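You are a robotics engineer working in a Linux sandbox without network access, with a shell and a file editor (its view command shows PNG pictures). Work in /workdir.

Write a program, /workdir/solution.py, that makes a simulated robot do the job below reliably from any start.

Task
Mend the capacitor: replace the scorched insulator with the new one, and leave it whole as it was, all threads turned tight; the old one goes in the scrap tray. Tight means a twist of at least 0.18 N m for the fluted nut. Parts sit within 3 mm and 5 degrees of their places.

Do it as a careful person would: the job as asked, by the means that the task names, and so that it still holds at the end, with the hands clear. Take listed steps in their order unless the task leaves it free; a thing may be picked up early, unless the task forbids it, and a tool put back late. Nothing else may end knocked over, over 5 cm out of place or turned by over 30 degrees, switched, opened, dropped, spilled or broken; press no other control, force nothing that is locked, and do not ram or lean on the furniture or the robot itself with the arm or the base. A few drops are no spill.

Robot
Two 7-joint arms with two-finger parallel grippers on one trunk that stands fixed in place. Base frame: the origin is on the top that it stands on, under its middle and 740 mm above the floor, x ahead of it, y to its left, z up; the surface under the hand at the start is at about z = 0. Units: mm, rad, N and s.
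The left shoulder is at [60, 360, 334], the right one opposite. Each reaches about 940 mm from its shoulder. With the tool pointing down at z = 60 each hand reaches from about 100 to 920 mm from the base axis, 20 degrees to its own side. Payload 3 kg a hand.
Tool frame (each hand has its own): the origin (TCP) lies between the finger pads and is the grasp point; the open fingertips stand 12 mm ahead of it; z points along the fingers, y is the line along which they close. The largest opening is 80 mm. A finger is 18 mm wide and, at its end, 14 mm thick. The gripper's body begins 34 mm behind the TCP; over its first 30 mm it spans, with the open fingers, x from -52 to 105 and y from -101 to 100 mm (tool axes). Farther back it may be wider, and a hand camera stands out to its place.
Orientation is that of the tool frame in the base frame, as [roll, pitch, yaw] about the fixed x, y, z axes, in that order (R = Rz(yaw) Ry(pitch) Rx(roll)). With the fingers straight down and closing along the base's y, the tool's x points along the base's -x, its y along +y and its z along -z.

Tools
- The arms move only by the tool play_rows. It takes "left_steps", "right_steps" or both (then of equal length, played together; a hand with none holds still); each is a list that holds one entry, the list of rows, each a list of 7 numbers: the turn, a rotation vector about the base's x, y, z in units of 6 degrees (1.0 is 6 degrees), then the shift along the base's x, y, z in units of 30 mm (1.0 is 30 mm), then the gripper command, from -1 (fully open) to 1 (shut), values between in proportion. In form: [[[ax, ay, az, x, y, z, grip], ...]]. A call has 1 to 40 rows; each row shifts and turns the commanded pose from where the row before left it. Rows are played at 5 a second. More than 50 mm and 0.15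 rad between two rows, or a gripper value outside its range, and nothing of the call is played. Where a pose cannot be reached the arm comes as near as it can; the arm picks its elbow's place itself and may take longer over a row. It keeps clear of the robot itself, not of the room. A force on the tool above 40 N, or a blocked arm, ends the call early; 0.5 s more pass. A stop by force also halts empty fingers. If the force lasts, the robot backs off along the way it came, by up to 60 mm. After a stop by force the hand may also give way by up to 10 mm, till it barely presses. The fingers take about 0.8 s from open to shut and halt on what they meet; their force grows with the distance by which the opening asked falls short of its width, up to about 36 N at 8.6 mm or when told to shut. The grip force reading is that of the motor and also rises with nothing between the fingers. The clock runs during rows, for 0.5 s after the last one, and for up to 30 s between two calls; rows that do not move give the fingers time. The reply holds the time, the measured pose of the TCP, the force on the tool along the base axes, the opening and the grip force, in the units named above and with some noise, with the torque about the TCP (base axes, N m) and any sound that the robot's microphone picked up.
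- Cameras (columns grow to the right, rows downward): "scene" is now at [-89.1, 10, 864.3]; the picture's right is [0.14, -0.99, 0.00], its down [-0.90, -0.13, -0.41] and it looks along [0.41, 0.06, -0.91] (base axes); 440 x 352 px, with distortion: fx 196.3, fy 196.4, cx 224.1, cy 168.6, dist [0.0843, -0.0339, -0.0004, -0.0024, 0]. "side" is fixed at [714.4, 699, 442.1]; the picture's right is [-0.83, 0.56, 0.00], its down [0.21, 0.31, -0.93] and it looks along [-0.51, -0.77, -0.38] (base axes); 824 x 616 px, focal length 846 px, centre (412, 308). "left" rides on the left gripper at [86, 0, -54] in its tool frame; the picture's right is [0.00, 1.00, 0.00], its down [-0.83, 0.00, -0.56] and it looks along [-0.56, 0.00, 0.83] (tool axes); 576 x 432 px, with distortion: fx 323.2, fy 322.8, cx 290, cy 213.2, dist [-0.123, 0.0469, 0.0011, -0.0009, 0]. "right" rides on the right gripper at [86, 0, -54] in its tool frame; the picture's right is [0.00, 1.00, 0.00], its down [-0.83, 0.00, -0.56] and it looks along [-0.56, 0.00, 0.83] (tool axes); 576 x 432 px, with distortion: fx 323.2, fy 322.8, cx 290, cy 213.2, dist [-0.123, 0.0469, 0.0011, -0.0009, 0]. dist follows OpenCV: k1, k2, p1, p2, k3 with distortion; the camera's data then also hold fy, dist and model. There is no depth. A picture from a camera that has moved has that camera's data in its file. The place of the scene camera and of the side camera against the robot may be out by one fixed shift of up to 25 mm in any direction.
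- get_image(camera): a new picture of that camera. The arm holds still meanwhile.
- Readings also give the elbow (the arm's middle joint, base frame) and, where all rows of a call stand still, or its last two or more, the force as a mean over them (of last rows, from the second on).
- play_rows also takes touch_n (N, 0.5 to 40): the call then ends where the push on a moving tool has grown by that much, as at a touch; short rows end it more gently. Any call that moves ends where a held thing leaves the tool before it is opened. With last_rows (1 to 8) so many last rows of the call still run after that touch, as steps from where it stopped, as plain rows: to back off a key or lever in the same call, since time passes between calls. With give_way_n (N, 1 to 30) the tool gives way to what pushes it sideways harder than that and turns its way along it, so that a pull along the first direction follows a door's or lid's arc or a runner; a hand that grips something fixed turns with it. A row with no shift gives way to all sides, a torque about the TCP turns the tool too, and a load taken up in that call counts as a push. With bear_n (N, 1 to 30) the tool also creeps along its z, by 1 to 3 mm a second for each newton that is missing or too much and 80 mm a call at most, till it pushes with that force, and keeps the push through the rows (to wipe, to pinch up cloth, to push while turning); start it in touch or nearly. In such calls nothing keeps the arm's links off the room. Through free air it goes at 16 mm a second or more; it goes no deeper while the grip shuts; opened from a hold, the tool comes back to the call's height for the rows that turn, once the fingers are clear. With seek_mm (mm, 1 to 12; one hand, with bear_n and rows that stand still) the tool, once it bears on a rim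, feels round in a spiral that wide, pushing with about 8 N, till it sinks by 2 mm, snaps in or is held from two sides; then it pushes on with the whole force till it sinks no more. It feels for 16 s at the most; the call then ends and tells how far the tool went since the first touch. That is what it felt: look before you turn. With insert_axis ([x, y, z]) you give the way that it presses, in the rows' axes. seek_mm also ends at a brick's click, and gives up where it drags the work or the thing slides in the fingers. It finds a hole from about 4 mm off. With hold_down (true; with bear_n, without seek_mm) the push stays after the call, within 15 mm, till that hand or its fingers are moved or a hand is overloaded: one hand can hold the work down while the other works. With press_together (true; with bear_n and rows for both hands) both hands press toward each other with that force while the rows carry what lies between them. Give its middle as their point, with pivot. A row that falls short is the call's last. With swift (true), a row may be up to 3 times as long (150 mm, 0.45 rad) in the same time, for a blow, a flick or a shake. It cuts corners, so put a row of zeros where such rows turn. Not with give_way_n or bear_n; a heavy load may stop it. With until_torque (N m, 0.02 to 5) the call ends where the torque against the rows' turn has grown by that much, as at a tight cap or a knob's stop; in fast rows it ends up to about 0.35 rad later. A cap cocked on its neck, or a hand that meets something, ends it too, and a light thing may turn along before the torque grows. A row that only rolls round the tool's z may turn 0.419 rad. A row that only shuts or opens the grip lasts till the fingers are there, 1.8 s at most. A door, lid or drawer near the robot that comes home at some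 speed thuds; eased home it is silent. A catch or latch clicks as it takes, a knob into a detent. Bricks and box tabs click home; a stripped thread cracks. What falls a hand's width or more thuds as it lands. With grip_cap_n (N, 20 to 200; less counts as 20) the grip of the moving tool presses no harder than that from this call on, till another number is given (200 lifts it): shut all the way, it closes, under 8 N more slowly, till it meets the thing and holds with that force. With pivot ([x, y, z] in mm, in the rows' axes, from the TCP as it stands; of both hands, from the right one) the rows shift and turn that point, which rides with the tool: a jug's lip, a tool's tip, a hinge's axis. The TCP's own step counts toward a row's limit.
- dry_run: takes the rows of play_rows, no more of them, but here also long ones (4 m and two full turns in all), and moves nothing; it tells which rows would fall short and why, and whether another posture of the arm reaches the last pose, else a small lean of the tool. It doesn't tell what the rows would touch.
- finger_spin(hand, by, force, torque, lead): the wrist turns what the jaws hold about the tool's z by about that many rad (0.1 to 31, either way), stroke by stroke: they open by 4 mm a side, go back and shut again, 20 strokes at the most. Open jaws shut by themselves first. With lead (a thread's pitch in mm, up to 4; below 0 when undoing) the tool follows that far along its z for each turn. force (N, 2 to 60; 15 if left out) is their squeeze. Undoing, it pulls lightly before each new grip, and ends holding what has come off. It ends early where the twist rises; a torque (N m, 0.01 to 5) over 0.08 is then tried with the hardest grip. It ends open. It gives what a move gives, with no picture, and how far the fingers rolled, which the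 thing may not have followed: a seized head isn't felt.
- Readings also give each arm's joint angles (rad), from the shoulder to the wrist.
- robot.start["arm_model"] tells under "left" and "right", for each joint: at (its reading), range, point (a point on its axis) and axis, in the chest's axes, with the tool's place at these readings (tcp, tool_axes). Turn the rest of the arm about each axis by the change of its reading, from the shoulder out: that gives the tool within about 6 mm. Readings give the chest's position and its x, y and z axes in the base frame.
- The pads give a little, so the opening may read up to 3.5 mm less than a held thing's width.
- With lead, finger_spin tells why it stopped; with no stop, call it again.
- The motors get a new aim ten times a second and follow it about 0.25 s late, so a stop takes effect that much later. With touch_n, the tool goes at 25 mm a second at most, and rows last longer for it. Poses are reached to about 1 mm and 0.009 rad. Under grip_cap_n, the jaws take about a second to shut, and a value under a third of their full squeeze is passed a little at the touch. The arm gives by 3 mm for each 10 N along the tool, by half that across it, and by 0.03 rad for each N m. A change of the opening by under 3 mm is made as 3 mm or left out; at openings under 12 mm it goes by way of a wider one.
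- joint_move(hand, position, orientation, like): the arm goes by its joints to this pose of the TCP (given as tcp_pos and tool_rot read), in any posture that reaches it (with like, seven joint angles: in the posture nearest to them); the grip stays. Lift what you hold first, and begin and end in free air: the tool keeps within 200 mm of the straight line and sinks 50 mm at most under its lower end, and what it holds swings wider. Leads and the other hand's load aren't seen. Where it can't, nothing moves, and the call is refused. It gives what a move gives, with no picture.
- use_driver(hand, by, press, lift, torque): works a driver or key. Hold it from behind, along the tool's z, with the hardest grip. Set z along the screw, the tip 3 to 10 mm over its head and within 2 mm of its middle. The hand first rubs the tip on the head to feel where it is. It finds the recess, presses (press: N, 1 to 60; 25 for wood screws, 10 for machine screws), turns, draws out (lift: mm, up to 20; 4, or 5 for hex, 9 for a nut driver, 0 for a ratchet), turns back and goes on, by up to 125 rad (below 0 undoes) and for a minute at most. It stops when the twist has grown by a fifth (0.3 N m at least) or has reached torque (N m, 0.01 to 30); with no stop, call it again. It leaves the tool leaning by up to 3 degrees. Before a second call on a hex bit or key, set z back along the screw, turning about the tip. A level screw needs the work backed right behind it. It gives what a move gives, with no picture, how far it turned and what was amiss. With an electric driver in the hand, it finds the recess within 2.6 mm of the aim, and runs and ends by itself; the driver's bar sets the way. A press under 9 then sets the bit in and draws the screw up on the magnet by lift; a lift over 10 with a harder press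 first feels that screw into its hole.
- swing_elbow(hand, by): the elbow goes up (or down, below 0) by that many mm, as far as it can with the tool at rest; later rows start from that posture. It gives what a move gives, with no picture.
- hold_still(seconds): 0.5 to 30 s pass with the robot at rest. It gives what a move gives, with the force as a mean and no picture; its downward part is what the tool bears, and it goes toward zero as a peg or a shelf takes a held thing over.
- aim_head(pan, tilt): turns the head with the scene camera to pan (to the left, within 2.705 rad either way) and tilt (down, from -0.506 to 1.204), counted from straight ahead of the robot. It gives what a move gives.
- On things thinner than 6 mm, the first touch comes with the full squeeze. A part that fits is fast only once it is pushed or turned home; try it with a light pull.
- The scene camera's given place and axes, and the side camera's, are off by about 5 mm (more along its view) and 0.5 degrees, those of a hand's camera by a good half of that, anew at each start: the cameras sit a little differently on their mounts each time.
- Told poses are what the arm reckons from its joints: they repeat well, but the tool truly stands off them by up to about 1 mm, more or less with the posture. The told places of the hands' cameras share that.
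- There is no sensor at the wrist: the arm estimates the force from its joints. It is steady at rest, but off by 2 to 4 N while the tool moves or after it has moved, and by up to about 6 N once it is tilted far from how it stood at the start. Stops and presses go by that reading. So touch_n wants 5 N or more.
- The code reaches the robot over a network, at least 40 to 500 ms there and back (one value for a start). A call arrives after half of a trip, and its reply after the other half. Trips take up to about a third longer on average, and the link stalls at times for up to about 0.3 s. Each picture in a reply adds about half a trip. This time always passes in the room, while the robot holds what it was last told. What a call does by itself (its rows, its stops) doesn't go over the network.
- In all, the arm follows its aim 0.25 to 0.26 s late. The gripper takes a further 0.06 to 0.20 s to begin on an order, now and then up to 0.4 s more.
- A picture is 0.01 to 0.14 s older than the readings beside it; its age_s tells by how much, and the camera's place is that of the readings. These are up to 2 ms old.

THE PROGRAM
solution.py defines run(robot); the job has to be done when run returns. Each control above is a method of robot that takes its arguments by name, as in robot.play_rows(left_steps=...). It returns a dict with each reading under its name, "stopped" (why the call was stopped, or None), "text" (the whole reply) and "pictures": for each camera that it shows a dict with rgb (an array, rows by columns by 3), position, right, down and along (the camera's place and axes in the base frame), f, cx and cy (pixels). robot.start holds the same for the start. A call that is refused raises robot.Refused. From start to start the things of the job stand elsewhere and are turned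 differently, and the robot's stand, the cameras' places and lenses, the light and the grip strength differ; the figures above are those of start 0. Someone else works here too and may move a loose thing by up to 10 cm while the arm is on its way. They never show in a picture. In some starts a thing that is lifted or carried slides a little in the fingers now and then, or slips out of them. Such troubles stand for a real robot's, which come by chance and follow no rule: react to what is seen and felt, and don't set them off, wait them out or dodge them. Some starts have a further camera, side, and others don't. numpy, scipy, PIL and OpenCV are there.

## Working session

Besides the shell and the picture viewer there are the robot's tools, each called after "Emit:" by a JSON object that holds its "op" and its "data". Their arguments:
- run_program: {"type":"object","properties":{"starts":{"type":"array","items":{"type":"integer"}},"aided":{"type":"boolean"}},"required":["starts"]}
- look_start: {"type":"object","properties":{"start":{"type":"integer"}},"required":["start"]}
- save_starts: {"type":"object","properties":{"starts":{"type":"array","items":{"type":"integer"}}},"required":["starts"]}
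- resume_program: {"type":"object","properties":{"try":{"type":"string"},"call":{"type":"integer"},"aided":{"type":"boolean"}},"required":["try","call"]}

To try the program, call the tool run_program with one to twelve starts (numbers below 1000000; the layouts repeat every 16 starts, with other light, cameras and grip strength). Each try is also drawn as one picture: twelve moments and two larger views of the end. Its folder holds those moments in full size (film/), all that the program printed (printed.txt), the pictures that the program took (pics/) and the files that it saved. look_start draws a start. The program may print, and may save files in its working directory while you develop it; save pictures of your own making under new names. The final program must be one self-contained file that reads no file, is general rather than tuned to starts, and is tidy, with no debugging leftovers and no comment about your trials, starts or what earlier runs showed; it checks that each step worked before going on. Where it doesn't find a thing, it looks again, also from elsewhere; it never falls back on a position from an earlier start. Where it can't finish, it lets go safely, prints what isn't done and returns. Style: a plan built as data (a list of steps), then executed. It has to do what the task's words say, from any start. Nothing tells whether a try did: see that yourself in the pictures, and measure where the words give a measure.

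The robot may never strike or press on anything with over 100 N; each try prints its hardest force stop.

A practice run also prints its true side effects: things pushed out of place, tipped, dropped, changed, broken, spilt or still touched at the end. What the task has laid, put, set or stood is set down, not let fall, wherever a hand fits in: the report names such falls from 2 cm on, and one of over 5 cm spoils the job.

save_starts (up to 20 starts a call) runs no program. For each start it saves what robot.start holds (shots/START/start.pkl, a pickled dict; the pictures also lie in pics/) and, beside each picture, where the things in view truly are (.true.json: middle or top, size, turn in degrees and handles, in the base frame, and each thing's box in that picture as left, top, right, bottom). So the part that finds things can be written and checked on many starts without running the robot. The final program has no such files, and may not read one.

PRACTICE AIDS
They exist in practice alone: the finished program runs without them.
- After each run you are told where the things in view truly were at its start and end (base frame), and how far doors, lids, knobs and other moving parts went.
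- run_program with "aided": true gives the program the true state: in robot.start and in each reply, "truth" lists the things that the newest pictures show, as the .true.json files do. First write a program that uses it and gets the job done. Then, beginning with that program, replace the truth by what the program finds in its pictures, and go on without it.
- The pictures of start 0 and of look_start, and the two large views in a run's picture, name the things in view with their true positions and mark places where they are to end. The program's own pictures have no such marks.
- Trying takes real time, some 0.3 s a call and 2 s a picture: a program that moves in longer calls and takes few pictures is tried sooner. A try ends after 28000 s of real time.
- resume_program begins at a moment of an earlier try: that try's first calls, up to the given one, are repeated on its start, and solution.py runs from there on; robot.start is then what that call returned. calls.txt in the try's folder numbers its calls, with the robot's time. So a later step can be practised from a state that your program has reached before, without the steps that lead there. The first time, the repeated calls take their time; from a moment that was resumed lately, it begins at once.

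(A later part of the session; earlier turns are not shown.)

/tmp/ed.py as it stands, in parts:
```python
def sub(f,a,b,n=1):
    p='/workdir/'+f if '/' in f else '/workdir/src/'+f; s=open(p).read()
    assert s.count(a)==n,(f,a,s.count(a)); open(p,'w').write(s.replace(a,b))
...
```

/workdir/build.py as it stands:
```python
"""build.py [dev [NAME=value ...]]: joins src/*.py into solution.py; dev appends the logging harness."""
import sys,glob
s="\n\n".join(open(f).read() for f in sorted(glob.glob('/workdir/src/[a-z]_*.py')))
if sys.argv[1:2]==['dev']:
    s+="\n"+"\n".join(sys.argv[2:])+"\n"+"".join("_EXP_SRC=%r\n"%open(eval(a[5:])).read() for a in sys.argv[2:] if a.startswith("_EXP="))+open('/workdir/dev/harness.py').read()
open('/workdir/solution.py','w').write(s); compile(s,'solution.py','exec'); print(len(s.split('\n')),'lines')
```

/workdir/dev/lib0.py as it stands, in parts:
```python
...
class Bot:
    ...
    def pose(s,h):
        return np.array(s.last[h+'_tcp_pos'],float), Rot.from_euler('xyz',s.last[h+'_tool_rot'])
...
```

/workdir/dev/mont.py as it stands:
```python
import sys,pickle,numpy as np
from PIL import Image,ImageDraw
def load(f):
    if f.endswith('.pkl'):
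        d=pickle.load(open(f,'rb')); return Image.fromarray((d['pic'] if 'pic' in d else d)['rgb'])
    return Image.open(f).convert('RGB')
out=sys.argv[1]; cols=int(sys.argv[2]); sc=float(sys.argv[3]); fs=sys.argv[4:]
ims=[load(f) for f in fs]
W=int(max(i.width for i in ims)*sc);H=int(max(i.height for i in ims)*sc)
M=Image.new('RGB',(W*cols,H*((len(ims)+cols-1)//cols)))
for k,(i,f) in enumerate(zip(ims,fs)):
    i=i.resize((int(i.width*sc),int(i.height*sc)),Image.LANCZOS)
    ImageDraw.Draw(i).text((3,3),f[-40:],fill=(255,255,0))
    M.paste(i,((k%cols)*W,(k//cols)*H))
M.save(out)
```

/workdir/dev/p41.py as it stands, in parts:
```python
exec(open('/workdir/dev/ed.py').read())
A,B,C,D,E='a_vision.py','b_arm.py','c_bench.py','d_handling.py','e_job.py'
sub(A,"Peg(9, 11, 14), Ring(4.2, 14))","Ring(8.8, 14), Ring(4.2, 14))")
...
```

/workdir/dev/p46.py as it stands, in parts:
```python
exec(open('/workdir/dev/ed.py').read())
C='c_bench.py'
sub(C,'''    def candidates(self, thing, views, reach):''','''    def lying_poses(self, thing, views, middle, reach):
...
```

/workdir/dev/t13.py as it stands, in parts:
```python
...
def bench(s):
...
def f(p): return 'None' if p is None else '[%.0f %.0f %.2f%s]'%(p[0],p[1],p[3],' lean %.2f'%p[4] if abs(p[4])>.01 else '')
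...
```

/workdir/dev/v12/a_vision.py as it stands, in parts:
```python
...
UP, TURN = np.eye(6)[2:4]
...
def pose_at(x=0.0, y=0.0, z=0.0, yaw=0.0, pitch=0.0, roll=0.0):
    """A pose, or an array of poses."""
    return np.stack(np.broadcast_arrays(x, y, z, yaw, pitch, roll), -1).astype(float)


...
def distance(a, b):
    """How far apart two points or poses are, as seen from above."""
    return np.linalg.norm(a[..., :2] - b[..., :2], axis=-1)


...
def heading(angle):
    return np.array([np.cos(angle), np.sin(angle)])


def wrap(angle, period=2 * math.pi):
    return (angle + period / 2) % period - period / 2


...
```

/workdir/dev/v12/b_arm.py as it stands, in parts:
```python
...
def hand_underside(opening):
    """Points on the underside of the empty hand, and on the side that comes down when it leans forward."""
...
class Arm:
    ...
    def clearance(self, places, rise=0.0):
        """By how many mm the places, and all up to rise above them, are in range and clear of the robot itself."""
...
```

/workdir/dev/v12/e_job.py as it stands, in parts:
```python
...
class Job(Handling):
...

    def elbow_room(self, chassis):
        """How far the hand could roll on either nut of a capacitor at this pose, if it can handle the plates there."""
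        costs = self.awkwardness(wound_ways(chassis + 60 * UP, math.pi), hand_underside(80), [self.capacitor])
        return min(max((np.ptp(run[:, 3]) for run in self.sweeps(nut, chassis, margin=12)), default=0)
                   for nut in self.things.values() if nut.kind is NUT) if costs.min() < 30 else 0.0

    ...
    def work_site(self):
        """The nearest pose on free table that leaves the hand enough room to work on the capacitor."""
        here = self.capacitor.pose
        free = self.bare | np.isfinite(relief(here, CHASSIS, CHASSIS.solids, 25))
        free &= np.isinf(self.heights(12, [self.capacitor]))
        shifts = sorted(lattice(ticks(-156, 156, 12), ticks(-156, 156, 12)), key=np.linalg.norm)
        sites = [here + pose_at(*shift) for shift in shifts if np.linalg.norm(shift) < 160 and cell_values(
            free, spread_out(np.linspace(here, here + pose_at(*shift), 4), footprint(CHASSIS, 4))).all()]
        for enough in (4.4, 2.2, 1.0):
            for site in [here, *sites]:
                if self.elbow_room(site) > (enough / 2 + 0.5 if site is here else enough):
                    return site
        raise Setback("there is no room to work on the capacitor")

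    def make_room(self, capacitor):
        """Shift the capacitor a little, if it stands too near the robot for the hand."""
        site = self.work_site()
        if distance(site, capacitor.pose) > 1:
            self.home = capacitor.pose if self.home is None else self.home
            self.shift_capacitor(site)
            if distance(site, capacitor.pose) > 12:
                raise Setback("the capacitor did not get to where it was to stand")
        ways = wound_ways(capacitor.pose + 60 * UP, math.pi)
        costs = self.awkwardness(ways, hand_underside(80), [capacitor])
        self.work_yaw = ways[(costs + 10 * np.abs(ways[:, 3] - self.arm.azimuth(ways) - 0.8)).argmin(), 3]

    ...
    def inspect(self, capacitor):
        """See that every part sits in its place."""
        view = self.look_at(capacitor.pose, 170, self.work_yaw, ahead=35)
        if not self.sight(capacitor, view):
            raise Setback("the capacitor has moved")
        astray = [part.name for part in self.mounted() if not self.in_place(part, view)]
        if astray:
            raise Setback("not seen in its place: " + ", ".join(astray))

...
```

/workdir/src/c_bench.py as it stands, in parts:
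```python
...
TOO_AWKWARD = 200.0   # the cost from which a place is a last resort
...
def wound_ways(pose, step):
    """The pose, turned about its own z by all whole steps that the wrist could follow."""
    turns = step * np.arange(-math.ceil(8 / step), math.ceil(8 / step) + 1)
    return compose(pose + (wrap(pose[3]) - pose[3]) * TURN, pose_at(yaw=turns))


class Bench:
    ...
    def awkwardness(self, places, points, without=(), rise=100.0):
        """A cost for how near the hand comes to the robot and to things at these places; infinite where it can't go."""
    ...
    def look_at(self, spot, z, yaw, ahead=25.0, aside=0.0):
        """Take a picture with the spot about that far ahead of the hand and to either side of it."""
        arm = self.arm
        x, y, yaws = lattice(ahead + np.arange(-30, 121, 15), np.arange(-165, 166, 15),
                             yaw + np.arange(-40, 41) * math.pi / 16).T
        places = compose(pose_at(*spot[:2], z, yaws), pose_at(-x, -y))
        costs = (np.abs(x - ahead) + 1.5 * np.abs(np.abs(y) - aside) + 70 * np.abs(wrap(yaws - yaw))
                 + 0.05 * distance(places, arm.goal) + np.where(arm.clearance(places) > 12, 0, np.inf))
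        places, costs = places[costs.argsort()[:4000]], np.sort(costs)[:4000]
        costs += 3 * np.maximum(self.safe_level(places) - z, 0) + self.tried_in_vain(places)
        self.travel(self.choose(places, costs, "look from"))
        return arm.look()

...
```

```bash
cd /workdir; cat > dev/t45.py <<'EOF'
exec(open('/workdir/dev/t13.py').read().split("def f(p)")[0])
for s in range(16):
    job=bench(s); here=job.capacitor.pose.copy(); site=job.work_site()
    def c(p): 
        w=wound_ways(p+60*UP,math.pi); return job.awkwardness(w,hand_underside(80),[job.capacitor]).min(), job.arm.clearance(w,100).max()
    print(s,'shift',np.round(site-here)[:2],'room %.1f'%job.elbow_room(site),'cost %.0f clear %.0f'%c(site), 'with 5 mm off: clear min %.0f, room min %.1f'%(min(c(site+pose_at(*5*heading(a)))[1] for a in np.arange(8)*.785),min(job.elbow_room(site+pose_at(*5*heading(a))) for a in np.arange(8)*.785)))
EOF
OMP_NUM_THREADS=1 python3 dev/t45.py; python3 dev/mont.py /tmp/m.png 4 0.55 runs/047_start431/pics/{079,085,088,102}_right.png; python3 -c "
import json
for n in ('085','088','102','108'): print(n,json.load(open(f'/workdir/runs/047_start431/pics/{n}_right.json'))['position'])"
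```

```text
0 shift [0. 0.] room 5.2 cost 0 clear 154 with 5 mm off: clear min 149, room min 5.2
1 shift [0. 0.] room 5.2 cost 0 clear 31 with 5 mm off: clear min 27, room min 5.2
2 shift [0. 0.] room 5.2 cost 0 clear 134 with 5 mm off: clear min 129, room min 5.2
3 shift [36.  0.] room 5.2 cost 0 clear 104 with 5 mm off: clear min 99, room min 2.8
4 shift [0. 0.] room 5.1 cost 0 clear 119 with 5 mm off: clear min 114, room min 5.1
5 shift [0. 0.] room 5.2 cost 0 clear 100 with 5 mm off: clear min 96, room min 5.2
6 shift [ 48. -36.] room 5.0 cost 0 clear 95 with 5 mm off: clear min 90, room min 2.7
7 shift [ 24. -24.] room 5.1 cost 0 clear 96 with 5 mm off: clear min 93, room min 5.1
8 shift [0. 0.] room 5.2 cost 0 clear 142 with 5 mm off: clear min 138, room min 5.2
9 shift [  0. -24.] room 5.2 cost 0 clear 61 with 5 mm off: clear min 58, room min 2.8
10 shift [ 36. -12.] room 5.1 cost 0 clear 62 with 5 mm off: clear min 57, room min 2.8
11 shift [24.  0.] room 4.7 cost 21 clear 11 with 5 mm off: clear min 6, room min 2.6
12 shift [ 24. -24.] room 5.0 cost 0 clear 47 with 5 mm off: clear min 42, room min 2.7
13 shift [0. 0.] room 5.2 cost 0 clear 116 with 5 mm off: clear min 111, room min 5.2
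14 shift [  0. -12.] room 5.0 cost 0 clear 53 with 5 mm off: clear min 48, room min 2.6
15 shift [ 12. -48.] room 5.2 cost 26 clear 8 with 5 mm off: clear min 3, room min 0.0
085 [106.5, 120.0, 231.8]
088 [105.4, 116.4, 176.5]
102 [110.7, 40.5, 223.4]
108 [165.3, 96.7, 230.2]
```

```bash
cd /workdir; cat > /tmp/e1.py <<'EOF'
exec(open('/workdir/dev/ed.py').read())
sub('e_job.py','def elbow_room(self, chassis):','def elbow_room(self, chassis, bearable=30.0):')
sub('e_job.py','if costs.min() < 30 else 0.0','if costs.min() < bearable else 0.0')
sub('e_job.py','''        for enough in (4.4, 2.2, 1.0):
            for site in [here, *sites]:
                if self.elbow_room(site) > (enough / 2 + 0.5 if site is here else enough):
                    return site
''','''        for enough, bearable in ((4.4, 5), (4.4, 30), (2.2, 30), (1.0, 30)):
            if self.elbow_room(here) > enough / 2 + 0.5:
                return here
            for site in sites:
                if self.elbow_room(site, bearable) > enough:
                    return site
''')
sub('e_job.py','''            if distance(site, capacitor.pose) > 12:
''','''            if distance(site, capacitor.pose) > 12 or not self.elbow_room(capacitor.pose, TOO_AWKWARD):
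''')
sub('e_job.py','view = self.look_at(capacitor.pose, 170, self.work_yaw, ahead=35)','view = self.look_at(capacitor.pose, 170, self.work_yaw + self.twist, ahead=35)')
sub('c_bench.py','yaw + np.arange(-40, 41) * math.pi / 16).T','wrap(yaw) + np.arange(-40, 41) * math.pi / 16).T')
EOF
python3 /tmp/e1.py; python3 build.py; OMP_NUM_THREADS=1 python3 dev/t45.py | sed -n '4p;7,8p;10,16p';  OMP_NUM_THREADS=1 timeout 500 python3 dev/mock.py 2>&1 | tail -20
```

```text
2083 lines
3 shift [36.  0.] room 5.2 cost 0 clear 104 with 5 mm off: clear min 99, room min 2.8
6 shift [ 48. -36.] room 5.0 cost 0 clear 95 with 5 mm off: clear min 90, room min 2.7
7 shift [ 24. -24.] room 5.1 cost 0 clear 96 with 5 mm off: clear min 93, room min 5.1
9 shift [  0. -24.] room 5.2 cost 0 clear 61 with 5 mm off: clear min 58, room min 2.8
10 shift [ 36. -12.] room 5.1 cost 0 clear 62 with 5 mm off: clear min 57, room min 2.8
11 shift [ 24. -24.] room 5.2 cost 2 clear 24 with 5 mm off: clear min 19, room min 4.9
12 shift [ 24. -24.] room 5.0 cost 0 clear 47 with 5 mm off: clear min 42, room min 2.7
13 shift [0. 0.] room 5.2 cost 0 clear 116 with 5 mm off: clear min 111, room min 5.2
14 shift [  0. -12.] room 5.0 cost 0 clear 53 with 5 mm off: clear min 48, room min 2.6
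15 shift [ 24. -60.] room 5.2 cost 3 clear 23 with 5 mm off: clear min 18, room min 5.2
0 ok calls 529 rows 2244 minclear 22 cpu 16
1 ok calls 530 rows 2227 minclear 21 cpu 16
2 ok calls 529 rows 2183 minclear 4 cpu 16
3 ok calls 566 rows 2429 minclear 13 cpu 17
4 ok calls 531 rows 2247 minclear 16 cpu 16
5 ok calls 528 rows 2296 minclear 16 cpu 15
6 ok calls 569 rows 2377 minclear -16 cpu 18
7 ok calls 567 rows 2321 minclear 19 cpu 17
8 ok calls 555 rows 2316 minclear 17 cpu 16
9 ok calls 550 rows 2272 minclear 13 cpu 16
10 ok calls 567 rows 2331 minclear 4 cpu 18
11 ok calls 568 rows 2345 minclear 10 cpu 18
12 ok calls 567 rows 2348 minclear 8 cpu 18
13 ok calls 530 rows 2259 minclear 24 cpu 15
14 ok calls 549 rows 2290 minclear 11 cpu 18
15 ok calls 569 rows 2354 minclear 0 cpu 21
```

```bash
cd /workdir; python3 build.py; awk 'length>120{print FILENAME": "FNR}' solution.py; mkdir -p dev/v13; cp src/*.py dev/v13/; cp solution.py dev/final_048.py
```

```text
2083 lines
```

Emit:
{"op": "run_program", "data": {"starts": [459,463,475,479,491,495,451,454,455,457,458,460]}}

```text
start 459: the program ran to its end; ended at 1043 s after 718 calls; force stops 0; side effects: none; picture: runs/048_start459/film.png
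truly, at the start (base frame, mm): capacitor chassis middle [233.0, 265.0, 46.0], turned -109.0 degrees; stand-off middle [250.0, 312.0, 28.0], turned -109.0 degrees; stand-off middle [217.0, 218.0, 28.0], turned -109.0 degrees; lower plate middle [233.0, 265.0, 45.0], turned -109.0 degrees; new insulator middle [154.0, -14.0, 25.0], turned -87.0 degrees; terminal plate middle [233.0, 265.0, 72.0], turned -109.0 degrees; clamp bridge middle [233.0, 265.0, 64.0], turned -109.0 degrees; fluted nut middle [250.0, 312.0, 76.0], turned -109.0 degrees; fluted nut middle [217.0, 218.0, 76.0], turned -109.0 degrees; scorched insulator middle [233.0, 265.0, 50.0], turned -109.0 degrees; scrap top [299.0, -68.0, 4.0], turned -107.0 degrees; leaflet middle [577.0, 166.0, 133.0], turned -80.0 degrees; plate rest middle [240.0, 500.0, 11.0], turned -90.0 degrees; spares carton middle [650.0, 750.0, 85.0], turned -93.0 degrees
truly, at the end (base frame, mm): capacitor chassis middle [234.0, 262.0, 46.0], turned -109.0 degrees; stand-off middle [250.0, 309.0, 28.0], turned -109.0 degrees; stand-off middle [218.0, 215.0, 28.0], turned -109.0 degrees; lower plate middle [234.0, 262.0, 45.0], turned -109.0 degrees; new insulator middle [234.0, 263.0, 50.0], turned -109.0 degrees; terminal plate middle [234.0, 263.0, 72.0], turned -109.0 degrees; clamp bridge middle [234.0, 263.0, 64.0], turned -109.0 degrees; fluted nut middle [250.0, 309.0, 76.0], turned -124.0 degrees; fluted nut middle [218.0, 215.0, 76.0], turned -131.0 degrees; scorched insulator middle [303.0, -68.0, 7.0], turned -107.0 degrees; scrap top [302.0, -69.0, 4.0], turned -107.0 degrees; insulator rest middle [154.0, -14.0, 11.0], turned -87.0 degrees; leaflet middle [577.0, 166.0, 133.0], turned -80.0 degrees; plate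 rest middle [240.0, 500.0, 11.0], turned -90.0 degrees; scrap tray middle [302.0, -69.0, 18.0], turned -107.0 degrees
screw tight second nut: the capacitor has moved
The capacitor is mended and the scorched insulator lies in the scrap tray.

start 463: the program ran to its end; ended at 974 s after 683 calls; force stops 0; side effects: none; picture: runs/048_start463/film.png
truly, at the start (base frame, mm): capacitor chassis middle [121.0, 203.0, 46.0], turned -158.0 degrees; stand-off middle [167.0, 222.0, 28.0], turned -158.0 degrees; stand-off middle [75.0, 184.0, 28.0], turned -158.0 degrees; new insulator middle [174.0, -77.0, 25.0], turned -79.0 degrees; terminal plate middle [121.0, 203.0, 72.0], turned -158.0 degrees; clamp bridge middle [121.0, 203.0, 64.0], turned -158.0 degrees; fluted nut middle [167.0, 222.0, 76.0], turned -158.0 degrees; fluted nut middle [75.0, 184.0, 76.0], turned -158.0 degrees; scorched insulator middle [121.0, 203.0, 50.0], turned -158.0 degrees; scrap top [325.0, -104.0, 4.0], turned -103.0 degrees; leaflet middle [511.0, 267.0, 133.0], turned -87.0 degrees; scrap tray middle [325.0, -104.0, 18.0], turned -103.0 degrees; spares carton middle [600.0, 700.0, 85.0], turned -93.0 degrees; plate rest middle [190.0, 450.0, 11.0], turned -90.0 degrees; insulator rest middle [174.0, -77.0, 11.0], turned -79.0 degrees
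truly, at the end (base frame, mm): capacitor chassis middle [123.0, 196.0, 46.0], turned -164.0 degrees; stand-off middle [171.0, 210.0, 28.0], turned -164.0 degrees; stand-off middle [75.0, 182.0, 28.0], turned -164.0 degrees; new insulator middle [124.0, 196.0, 50.0], turned -163.0 degrees; terminal plate middle [123.0, 197.0, 72.0], turned -164.0 degrees; clamp bridge middle [123.0, 197.0, 64.0], turned -164.0 degrees; fluted nut middle [171.0, 210.0, 76.0], turned -123.0 degrees; fluted nut middle [75.0, 182.0, 76.0], turned -132.0 degrees; scorched insulator middle [326.0, -106.0, 7.0], turned 77.0 degrees; scrap top [326.0, -104.0, 4.0], turned -103.0 degrees; insulator rest middle [174.0, -77.0, 11.0], turned -79.0 degrees; leaflet middle [511.0, 267.0, 133.0], turned -87.0 degrees; plate rest middle [190.0, 450.0, 11.0], turned -90.0 degrees
The capacitor is mended and the scorched insulator lies in the scrap tray.

start 475: the program ran to its end; ended at 1112 s after 703 calls; force stops 0; side effects: none; picture: runs/048_start475/film.png
truly, at the start (base frame, mm): capacitor chassis middle [233.0, 265.0, 46.0], turned -109.0 degrees; stand-off middle [250.0, 312.0, 28.0], turned -109.0 degrees; stand-off middle [217.0, 218.0, 28.0], turned -109.0 degrees; lower plate middle [233.0, 265.0, 45.0], turned -109.0 degrees; new insulator middle [154.0, -14.0, 25.0], turned -87.0 degrees; terminal plate middle [233.0, 265.0, 72.0], turned -109.0 degrees; clamp bridge middle [233.0, 265.0, 64.0], turned -109.0 degrees; fluted nut middle [250.0, 312.0, 76.0], turned -109.0 degrees; fluted nut middle [217.0, 218.0, 76.0], turned -109.0 degrees; scorched insulator middle [233.0, 265.0, 50.0], turned -109.0 degrees; scrap top [299.0, -68.0, 4.0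], turned -107.0 degrees; leaflet middle [577.0, 166.0, 133.0], turned -80.0 degrees; plate rest middle [240.0, 500.0, 11.0], turned -90.0 degrees; scrap tray middle [299.0, -68.0, 18.0], turned -107.0 degrees; insulator rest middle [154.0, -14.0, 11.0], turned -87.0 degrees
truly, at the end (base frame, mm): capacitor chassis middle [239.0, 262.0, 46.0], turned -105.0 degrees; stand-off middle [252.0, 310.0, 28.0], turned -105.0 degrees; stand-off middle [226.0, 214.0, 28.0], turned -105.0 degrees; lower plate middle [239.0, 262.0, 45.0], turned -105.0 degrees; new insulator middle [239.0, 262.0, 50.0], turned -105.0 degrees; terminal plate middle [239.0, 262.0, 72.0], turned -105.0 degrees; clamp bridge middle [238.0, 262.0, 64.0], turned -105.0 degrees; fluted nut middle [252.0, 310.0, 76.0], turned 178.0 degrees; fluted nut middle [226.0, 213.0, 76.0], turned -85.0 degrees; scorched insulator middle [298.0, -70.0, 7.0], turned -108.0 degrees; scrap top [299.0, -68.0, 4.0], turned -108.0 degrees; insulator rest middle [154.0, -14.0, 11.0], turned -87.0 degrees; leaflet middle [577.0, 166.0, 133.0], turned -80.0 degrees; plate rest middle [240.0, 500.0, 11.0], turned -90.0 degrees; scrap tray middle [299.0, -68.0, 18.0], turned -108.0 degrees
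The capacitor is mended and the scorched insulator lies in the scrap tray.

start 479: the program ran to its end; ended at 1337 s after 751 calls; force stops 0; side effects: none; picture: runs/048_start479/film.png
truly, at the start (base frame, mm): capacitor chassis middle [121.0, 203.0, 46.0], turned -158.0 degrees; stand-off middle [167.0, 222.0, 28.0], turned -158.0 degrees; stand-off middle [75.0, 184.0, 28.0], turned -158.0 degrees; new insulator middle [174.0, -77.0, 25.0], turned -79.0 degrees; terminal plate middle [121.0, 203.0, 72.0], turned -158.0 degrees; clamp bridge middle [121.0, 203.0, 64.0], turned -158.0 degrees; fluted nut middle [167.0, 222.0, 76.0], turned -158.0 degrees; fluted nut middle [75.0, 184.0, 76.0], turned -158.0 degrees; scorched insulator middle [121.0, 203.0, 50.0], turned -158.0 degrees; scrap top [325.0, -104.0, 4.0], turned -103.0 degrees; leaflet middle [511.0, 267.0, 133.0], turned -87.0 degrees; spares carton middle [600.0, 700.0, 85.0], turned -93.0 degrees; plate rest middle [190.0, 450.0, 11.0], turned -90.0 degrees; scrap tray middle [325.0, -104.0, 18.0], turned -103.0 degrees
truly, at the end (base frame, mm): capacitor chassis middle [123.0, 199.0, 46.0], turned -162.0 degrees; stand-off middle [170.0, 215.0, 28.0], turned -162.0 degrees; stand-off middle [76.0, 184.0, 28.0], turned -162.0 degrees; new insulator middle [122.0, 200.0, 50.0], turned -161.0 degrees; terminal plate middle [123.0, 201.0, 72.0], turned -162.0 degrees; clamp bridge middle [123.0, 200.0, 64.0], turned -162.0 degrees; fluted nut middle [170.0, 215.0, 76.0], turned -137.0 degrees; fluted nut middle [76.0, 184.0, 76.0], turned 124.0 degrees; scorched insulator middle [325.0, -107.0, 7.0], turned 77.0 degrees; scrap top [325.0, -104.0, 4.0], turned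 -103.0 degrees; insulator rest middle [174.0, -77.0, 11.0], turned -79.0 degrees; leaflet middle [511.0, 267.0, 133.0], turned -87.0 degrees; plate rest middle [190.0, 450.0, 11.0], turned -90.0 degrees
The capacitor is mended and the scorched insulator lies in the scrap tray.

start 491: the program ran to its end; ended at 1032 s after 717 calls; force stops 0; side effects: none; picture: runs/048_start491/film.png
truly, at the start (base frame, mm): capacitor chassis middle [233.0, 265.0, 46.0], turned -109.0 degrees; stand-off middle [250.0, 312.0, 28.0], turned -109.0 degrees; stand-off middle [217.0, 218.0, 28.0], turned -109.0 degrees; new insulator middle [154.0, -14.0, 25.0], turned -87.0 degrees; terminal plate middle [233.0, 265.0, 72.0], turned -109.0 degrees; clamp bridge middle [233.0, 265.0, 64.0], turned -109.0 degrees; fluted nut middle [250.0, 312.0, 76.0], turned -109.0 degrees; fluted nut middle [217.0, 218.0, 76.0], turned -109.0 degrees; scorched insulator middle [233.0, 265.0, 50.0], turned -109.0 degrees; scrap top [299.0, -68.0, 4.0], turned -107.0 degrees; leaflet middle [577.0, 166.0, 133.0], turned -80.0 degrees; plate rest middle [240.0, 500.0, 11.0], turned -90.0 degrees; scrap tray middle [299.0, -68.0, 18.0], turned -107.0 degrees
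truly, at the end (base frame, mm): capacitor chassis middle [235.0, 261.0, 46.0], turned -109.0 degrees; stand-off middle [251.0, 308.0, 28.0], turned -109.0 degrees; stand-off middle [219.0, 214.0, 28.0], turned -109.0 degrees; new insulator middle [235.0, 262.0, 50.0], turned -109.0 degrees; terminal plate middle [235.0, 262.0, 72.0], turned -109.0 degrees; clamp bridge middle [235.0, 262.0, 64.0], turned -109.0 degrees; fluted nut middle [251.0, 308.0, 76.0], turned -158.0 degrees; fluted nut middle [219.0, 214.0, 76.0], turned -146.0 degrees; scorched insulator middle [300.0, -70.0, 7.0], turned -108.0 degrees; scrap top [300.0, -68.0, 4.0], turned -108.0 degrees; insulator rest middle [154.0, -14.0, 11.0], turned -87.0 degrees; leaflet middle [577.0, 166.0, 133.0], turned -80.0 degrees; plate rest middle [240.0, 500.0, 11.0], turned -90.0 degrees; scrap tray middle [300.0, -68.0, 18.0], turned -108.0 degrees
screw tight second nut: the jaws did not shut on the second nut
The capacitor is mended and the scorched insulator lies in the scrap tray.

start 495: the program ran to its end; ended at 1003 s after 691 calls; force stops 0; side effects: none; picture: runs/048_start495/film.png
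truly, at the start (base frame, mm): capacitor chassis middle [121.0, 203.0, 46.0], turned -158.0 degrees; stand-off middle [167.0, 222.0, 28.0], turned -158.0 degrees; stand-off middle [75.0, 184.0, 28.0], turned -158.0 degrees; new insulator middle [174.0, -77.0, 25.0], turned -79.0 degrees; terminal plate middle [121.0, 203.0, 72.0], turned -158.0 degrees; clamp bridge middle [121.0, 203.0, 64.0], turned -158.0 degrees; fluted nut middle [167.0, 222.0, 76.0], turned -158.0 degrees; fluted nut middle [75.0, 184.0, 76.0], turned -158.0 degrees; scorched insulator middle [121.0, 203.0, 50.0], turned -158.0 degrees; scrap top [325.0, -104.0, 4.0], turned -103.0 degrees; leaflet middle [511.0, 267.0, 133.0], turned -87.0 degrees; spares carton middle [600.0, 700.0, 85.0], turned -93.0 degrees; scrap tray middle [325.0, -104.0, 18.0], turned -103.0 degrees; plate rest middle [190.0, 450.0, 11.0], turned -90.0 degrees
truly, at the end (base frame, mm): capacitor chassis middle [121.0, 199.0, 46.0], turned -161.0 degrees; stand-off middle [169.0, 215.0, 28.0], turned -161.0 degrees; stand-off middle [74.0, 183.0, 28.0], turned -161.0 degrees; new insulator middle [121.0, 200.0, 50.0], turned -161.0 degrees; terminal plate middle [120.0, 199.0, 72.0], turned -161.0 degrees; clamp bridge middle [121.0, 200.0, 64.0], turned -161.0 degrees; fluted nut middle [169.0, 215.0, 76.0], turned -146.0 degrees; fluted nut middle [74.0, 182.0, 76.0], turned -125.0 degrees; scorched insulator middle [325.0, -107.0, 7.0], turned 77.0 degrees; scrap top [325.0, -105.0, 4.0], turned -103.0 degrees; insulator rest middle [174.0, -77.0, 11.0], turned -79.0 degrees; leaflet middle [511.0, 267.0, 133.0], turned -87.0 degrees; plate rest middle [190.0, 450.0, 11.0], turned -90.0 degrees
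The capacitor is mended and the scorched insulator lies in the scrap tray.

start 451: the program ran to its end; ended at 1181 s after 713 calls; force stops 0; side effects: none; picture: runs/048_start451/film.png
truly, at the start (base frame, mm): capacitor chassis middle [182.0, 147.0, 46.0], turned -83.0 degrees; stand-off middle [188.0, 97.0, 28.0], turned -83.0 degrees; lower plate middle [182.0, 147.0, 45.0], turned -83.0 degrees; new insulator middle [192.0, -78.0, 25.0], turned -68.0 degrees; terminal plate middle [182.0, 147.0, 72.0], turned -83.0 degrees; clamp bridge middle [182.0, 147.0, 64.0], turned -83.0 degrees; fluted nut middle [176.0, 196.0, 76.0], turned -83.0 degrees; fluted nut middle [188.0, 97.0, 76.0], turned -83.0 degrees; scorched insulator middle [182.0, 147.0, 50.0], turned -83.0 degrees; scrap top [366.0, -123.0, 4.0], turned -87.0 degrees; leaflet middle [466.0, 253.0, 133.0], turned -80.0 degrees; spares carton middle [650.0, 650.0, 85.0], turned -93.0 degrees; scrap tray middle [366.0, -123.0, 18.0], turned -87.0 degrees; plate rest middle [240.0, 400.0, 11.0], turned -90.0 degrees; insulator rest middle [192.0, -78.0, 11.0], turned -68.0 degrees
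truly, at the end (base frame, mm): capacitor chassis middle [188.0, 147.0, 46.0], turned -84.0 degrees; stand-off middle [193.0, 97.0, 28.0], turned -84.0 degrees; lower plate middle [187.0, 147.0, 45.0], turned -84.0 degrees; new insulator middle [187.0, 146.0, 50.0], turned -84.0 degrees; terminal plate middle [188.0, 147.0, 72.0], turned -84.0 degrees; clamp bridge middle [187.0, 148.0, 64.0], turned -84.0 degrees; fluted nut middle [182.0, 197.0, 76.0], turned -125.0 degrees; fluted nut middle [193.0, 97.0, 76.0], turned -52.0 degrees; scorched insulator middle [366.0, -120.0, 7.0], turned -88.0 degrees; scrap top [367.0, -123.0, 4.0], turned -87.0 degrees; insulator rest middle [192.0, -78.0, 11.0], turned -68.0 degrees; leaflet middle [466.0, 253.0, 133.0], turned -80.0 degrees; scrap tray middle [367.0, -123.0, 18.0], turned -87.0 degrees; plate rest middle [240.0, 400.0, 11.0], turned -90.0 degrees
The capacitor is mended and the scorched insulator lies in the scrap tray.

start 454: the program ran to its end; ended at 1003 s after 711 calls; force stops 0; side effects: none; picture: runs/048_start454/film.png
truly, at the start (base frame, mm): capacitor chassis middle [223.0, 245.0, 46.0], turned -70.0 degrees; stand-off middle [206.0, 291.0, 28.0], turned -70.0 degrees; stand-off middle [241.0, 198.0, 28.0], turned -70.0 degrees; lower plate middle [223.0, 245.0, 45.0], turned -70.0 degrees; new insulator middle [251.0, -47.0, 25.0], turned -92.0 degrees; terminal plate middle [223.0, 245.0, 72.0], turned -70.0 degrees; clamp bridge middle [223.0, 245.0, 64.0], turned -70.0 degrees; fluted nut middle [206.0, 291.0, 76.0], turned -70.0 degrees; fluted nut middle [241.0, 198.0, 76.0], turned -70.0 degrees; scorched insulator middle [223.0, 245.0, 50.0], turned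 -70.0 degrees; scrap top [433.0, -38.0, 4.0], turned -70.0 degrees; leaflet middle [510.0, 359.0, 133.0], turned -95.0 degrees; scrap tray middle [433.0, -38.0, 18.0], turned -70.0 degrees; plate rest middle [240.0, 500.0, 11.0], turned -90.0 degrees; spares carton middle [650.0, 750.0, 85.0], turned -93.0 degrees
truly, at the end (base frame, mm): capacitor chassis middle [228.0, 242.0, 46.0], turned -70.0 degrees; stand-off middle [211.0, 289.0, 28.0], turned -70.0 degrees; stand-off middle [245.0, 195.0, 28.0], turned -70.0 degrees; lower plate middle [228.0, 242.0, 45.0], turned -70.0 degrees; new insulator middle [229.0, 242.0, 50.0], turned -70.0 degrees; terminal plate middle [228.0, 242.0, 72.0], turned -70.0 degrees; clamp bridge middle [228.0, 243.0, 64.0], turned -70.0 degrees; fluted nut middle [211.0, 289.0, 76.0], turned -61.0 degrees; fluted nut middle [245.0, 195.0, 76.0], turned -38.0 degrees; scorched insulator middle [436.0, -36.0, 7.0], turned -70.0 degrees; scrap top [434.0, -37.0, 4.0], turned -70.0 degrees; leaflet middle [510.0, 359.0, 133.0], turned -95.0 degrees; insulator rest middle [251.0, -47.0, 11.0], turned -92.0 degrees; plate rest middle [240.0, 500.0, 11.0], turned -90.0 degrees; scrap tray middle [434.0, -37.0, 18.0], turned -70.0 degrees
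The capacitor is mended and the scorched insulator lies in the scrap tray.

start 455: the program ran to its end; ended at 1253 s after 683 calls; force stops 0; side effects: none; picture: runs/048_start455/film.png
truly, at the start (base frame, mm): capacitor chassis middle [173.0, 149.0, 46.0], turned -78.0 degrees; stand-off middle [162.0, 198.0, 28.0], turned -78.0 degrees; stand-off middle [183.0, 100.0, 28.0], turned -78.0 degrees; new insulator middle [344.0, -193.0, 25.0], turned -62.0 degrees; terminal plate middle [173.0, 149.0, 72.0], turned -78.0 degrees; clamp bridge middle [173.0, 149.0, 64.0], turned -78.0 degrees; fluted nut middle [162.0, 198.0, 76.0], turned -78.0 degrees; fluted nut middle [183.0, 100.0, 76.0], turned -78.0 degrees; scorched insulator middle [173.0, 149.0, 50.0], turned -78.0 degrees; scrap top [359.0, 50.0, 4.0], turned -86.0 degrees; leaflet middle [574.0, 105.0, 133.0], turned -95.0 degrees; spares carton middle [650.0, 600.0, 85.0], turned -93.0 degrees; scrap tray middle [359.0, 50.0, 18.0], turned -86.0 degrees; plate rest middle [240.0, 350.0, 11.0], turned -90.0 degrees
truly, at the end (base frame, mm): capacitor chassis middle [176.0, 146.0, 46.0], turned -79.0 degrees; stand-off middle [167.0, 195.0, 28.0], turned -79.0 degrees; stand-off middle [185.0, 97.0, 28.0], turned -79.0 degrees; new insulator middle [176.0, 147.0, 50.0], turned -79.0 degrees; terminal plate middle [176.0, 146.0, 72.0], turned -79.0 degrees; clamp bridge middle [176.0, 146.0, 64.0], turned -79.0 degrees; fluted nut middle [167.0, 195.0, 76.0], turned -56.0 degrees; fluted nut middle [186.0, 97.0, 76.0], turned -51.0 degrees; scorched insulator middle [361.0, 50.0, 7.0], turned -85.0 degrees; scrap top [361.0, 50.0, 4.0], turned -86.0 degrees;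 scrap tray middle [361.0, 50.0, 18.0], turned -86.0 degrees; plate rest middle [240.0, 350.0, 11.0], turned -90.0 degrees
The capacitor is mended and the scorched insulator lies in the scrap tray.

start 457: the program ran to its end; ended at 938 s after 662 calls; force stops 0; side effects: none; picture: runs/048_start457/film.png
truly, at the start (base frame, mm): capacitor chassis middle [148.0, 126.0, 46.0], turned -75.0 degrees; stand-off middle [136.0, 175.0, 28.0], turned -75.0 degrees; stand-off middle [161.0, 78.0, 28.0], turned -75.0 degrees; lower plate middle [148.0, 126.0, 45.0], turned -75.0 degrees; new insulator middle [251.0, -116.0, 25.0], turned -92.0 degrees; terminal plate middle [148.0, 126.0, 72.0], turned -75.0 degrees; clamp bridge middle [148.0, 126.0, 64.0], turned -75.0 degrees; fluted nut middle [136.0, 175.0, 76.0], turned -75.0 degrees; fluted nut middle [161.0, 78.0, 76.0], turned -75.0 degrees; scorched insulator middle [148.0, 126.0, 50.0], turned -75.0 degrees; scrap top [396.0, -150.0, 4.0], turned -105.0 degrees; leaflet middle [551.0, 228.0, 133.0], turned -92.0 degrees; plate rest middle [240.0, 400.0, 11.0], turned -90.0 degrees; scrap tray middle [396.0, -150.0, 18.0], turned -105.0 degrees; spares carton middle [650.0, 650.0, 85.0], turned -93.0 degrees
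truly, at the end (base frame, mm): capacitor chassis middle [147.0, 105.0, 46.0], turned -75.0 degrees; stand-off middle [134.0, 153.0, 28.0], turned -75.0 degrees; stand-off middle [160.0, 57.0, 28.0], turned -75.0 degrees; lower plate middle [146.0, 105.0, 45.0], turned -75.0 degrees; new insulator middle [147.0, 105.0, 50.0], turned -75.0 degrees; terminal plate middle [147.0, 104.0, 72.0], turned -75.0 degrees; clamp bridge middle [147.0, 105.0, 64.0], turned -75.0 degrees; fluted nut middle [134.0, 153.0, 76.0], turned -42.0 degrees; fluted nut middle [160.0, 57.0, 76.0], turned -53.0 degrees; scorched insulator middle [398.0, -150.0, 7.0], turned -105.0 degrees; scrap top [397.0, -151.0, 4.0], turned -105.0 degrees; insulator rest middle [251.0, -116.0, 11.0], turned -92.0 degrees
The capacitor is mended and the scorched insulator lies in the scrap tray.

start 458: the program ran to its end; ended at 1218 s after 733 calls; force stops 0; side effects: none; picture: runs/048_start458/film.png
truly, at the start (base frame, mm): capacitor chassis middle [225.0, 221.0, 46.0], turned -90.0 degrees; stand-off middle [225.0, 271.0, 28.0], turned -90.0 degrees; stand-off middle [224.0, 171.0, 28.0], turned -90.0 degrees; new insulator middle [125.0, -9.0, 25.0], turned -82.0 degrees; terminal plate middle [225.0, 221.0, 72.0], turned -90.0 degrees; clamp bridge middle [225.0, 221.0, 64.0], turned -90.0 degrees; fluted nut middle [225.0, 271.0, 76.0], turned -90.0 degrees; fluted nut middle [224.0, 171.0, 76.0], turned -90.0 degrees; scorched insulator middle [225.0, 221.0, 50.0], turned -90.0 degrees; scrap top [386.0, 3.0, 4.0], turned -95.0 degrees; leaflet middle [569.0, 210.0, 133.0], turned -92.0 degrees; plate rest middle [240.0, 500.0, 11.0], turned -90.0 degrees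; scrap tray middle [386.0, 3.0, 18.0], turned -95.0 degrees
truly, at the end (base frame, mm): capacitor chassis middle [230.0, 218.0, 46.0], turned -90.0 degrees; stand-off middle [231.0, 268.0, 28.0], turned -90.0 degrees; stand-off middle [230.0, 168.0, 28.0], turned -90.0 degrees; new insulator middle [231.0, 218.0, 50.0], turned -90.0 degrees; terminal plate middle [230.0, 217.0, 72.0], turned -90.0 degrees; clamp bridge middle [230.0, 218.0, 64.0], turned -91.0 degrees; fluted nut middle [231.0, 268.0, 76.0], turned -53.0 degrees; fluted nut middle [230.0, 168.0, 76.0], turned -41.0 degrees; scorched insulator middle [389.0, -6.0, 7.0], turned -95.0 degrees; scrap top [389.0, 3.0, 4.0], turned -94.0 degrees; insulator rest middle [125.0, -9.0, 11.0], turned -82.0 degrees; scrap tray middle [389.0, 3.0, 18.0], turned -94.0 degrees; leaflet middle [569.0, 210.0, 133.0], turned -92.0 degrees
The capacitor is mended and the scorched insulator lies in the scrap tray.

start 460: the program ran to its end; ended at 1008 s after 685 calls; force stops 0; side effects: none; picture: runs/048_start460/film.png
truly, at the start (base frame, mm): capacitor chassis middle [218.0, 224.0, 46.0], turned -102.0 degrees; stand-off middle [229.0, 273.0, 28.0], turned -102.0 degrees; stand-off middle [207.0, 175.0, 28.0], turned -102.0 degrees; lower plate middle [218.0, 224.0, 45.0], turned -102.0 degrees; new insulator middle [253.0, -39.0, 25.0], turned -85.0 degrees; terminal plate middle [218.0, 224.0, 72.0], turned -102.0 degrees; clamp bridge middle [218.0, 224.0, 64.0], turned -102.0 degrees; fluted nut middle [229.0, 273.0, 76.0], turned -102.0 degrees; fluted nut middle [207.0, 175.0, 76.0], turned -102.0 degrees; scorched insulator middle [218.0, 224.0, 50.0], turned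 -102.0 degrees; scrap top [370.0, -70.0, 4.0], turned -90.0 degrees; leaflet middle [567.0, 106.0, 133.0], turned -81.0 degrees; scrap tray middle [370.0, -70.0, 18.0], turned -90.0 degrees; plate rest middle [240.0, 450.0, 11.0], turned -90.0 degrees; spares carton middle [650.0, 700.0, 85.0], turned -93.0 degrees; insulator rest middle [253.0, -39.0, 11.0], turned -85.0 degrees
truly, at the end (base frame, mm): capacitor chassis middle [220.0, 220.0, 46.0], turned -102.0 degrees; stand-off middle [231.0, 269.0, 28.0], turned -102.0 degrees; stand-off middle [210.0, 171.0, 28.0], turned -102.0 degrees; lower plate middle [220.0, 220.0, 45.0], turned -102.0 degrees; new insulator middle [220.0, 221.0, 50.0], turned -102.0 degrees; terminal plate middle [220.0, 220.0, 72.0], turned -102.0 degrees; clamp bridge middle [221.0, 220.0, 64.0], turned -102.0 degrees; fluted nut middle [231.0, 269.0, 76.0], turned -77.0 degrees; fluted nut middle [210.0, 171.0, 76.0], turned -56.0 degrees; scorched insulator middle [372.0, -68.0, 7.0], turned -90.0 degrees; scrap top [372.0, -70.0, 4.0], turned -90.0 degrees; insulator rest middle [253.0, -39.0, 11.0], turned -85.0 degrees; plate rest middle [240.0, 450.0, 11.0], turned -90.0 degrees; leaflet middle [567.0, 106.0, 133.0], turned -81.0 degrees; scrap tray middle [372.0, -70.0, 18.0], turned -90.0 degrees
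The capacitor is mended and the scorched insulator lies in the scrap tray.
```

```bash
cd /workdir; for s in 459 491; do echo $s; tail -150 runs/048_start$s/calls.txt | awk '$4!="play_rows"{printf "%s:%s ", $1,substr($4,1,3)}'; echo; python3 dev/mont.py /tmp/m$s.png 5 0.5 $(ls runs/048_start$s/pics/*_right.png | tail -20); done
```

```text
459
569:joi 570:get 571:dry 572:dry 574:get 579:dry 582:dry 584:get 587:get 591:dry 592:dry 593:get 606:get 618:get 629:get 641:get 651:get 656:fin 657:get 660:dry 662:dry 664:get 665:dry 667:dry 669:joi 670:get 673:get 677:dry 678:dry 679:get 682:fin 683:get 690:fin 691:get 692:dry 695:dry 697:get 700:get 708:dry 709:dry 712:get 713:dry 714:dry 716:get 717:dry 
491
568:get 573:dry 576:dry 578:get 581:get 585:dry 586:dry 587:get 600:get 613:get 625:get 636:get 649:dry 651:dry 653:joi 654:get 655:dry 657:dry 659:get 662:get 666:dry 667:dry 668:get 671:fin 672:get 675:fin 676:get 679:fin 680:get 687:fin 688:get 689:dry 692:dry 694:joi 695:get 698:get 707:dry 708:dry 711:get 712:dry 713:dry 715:get 716:dry 
```

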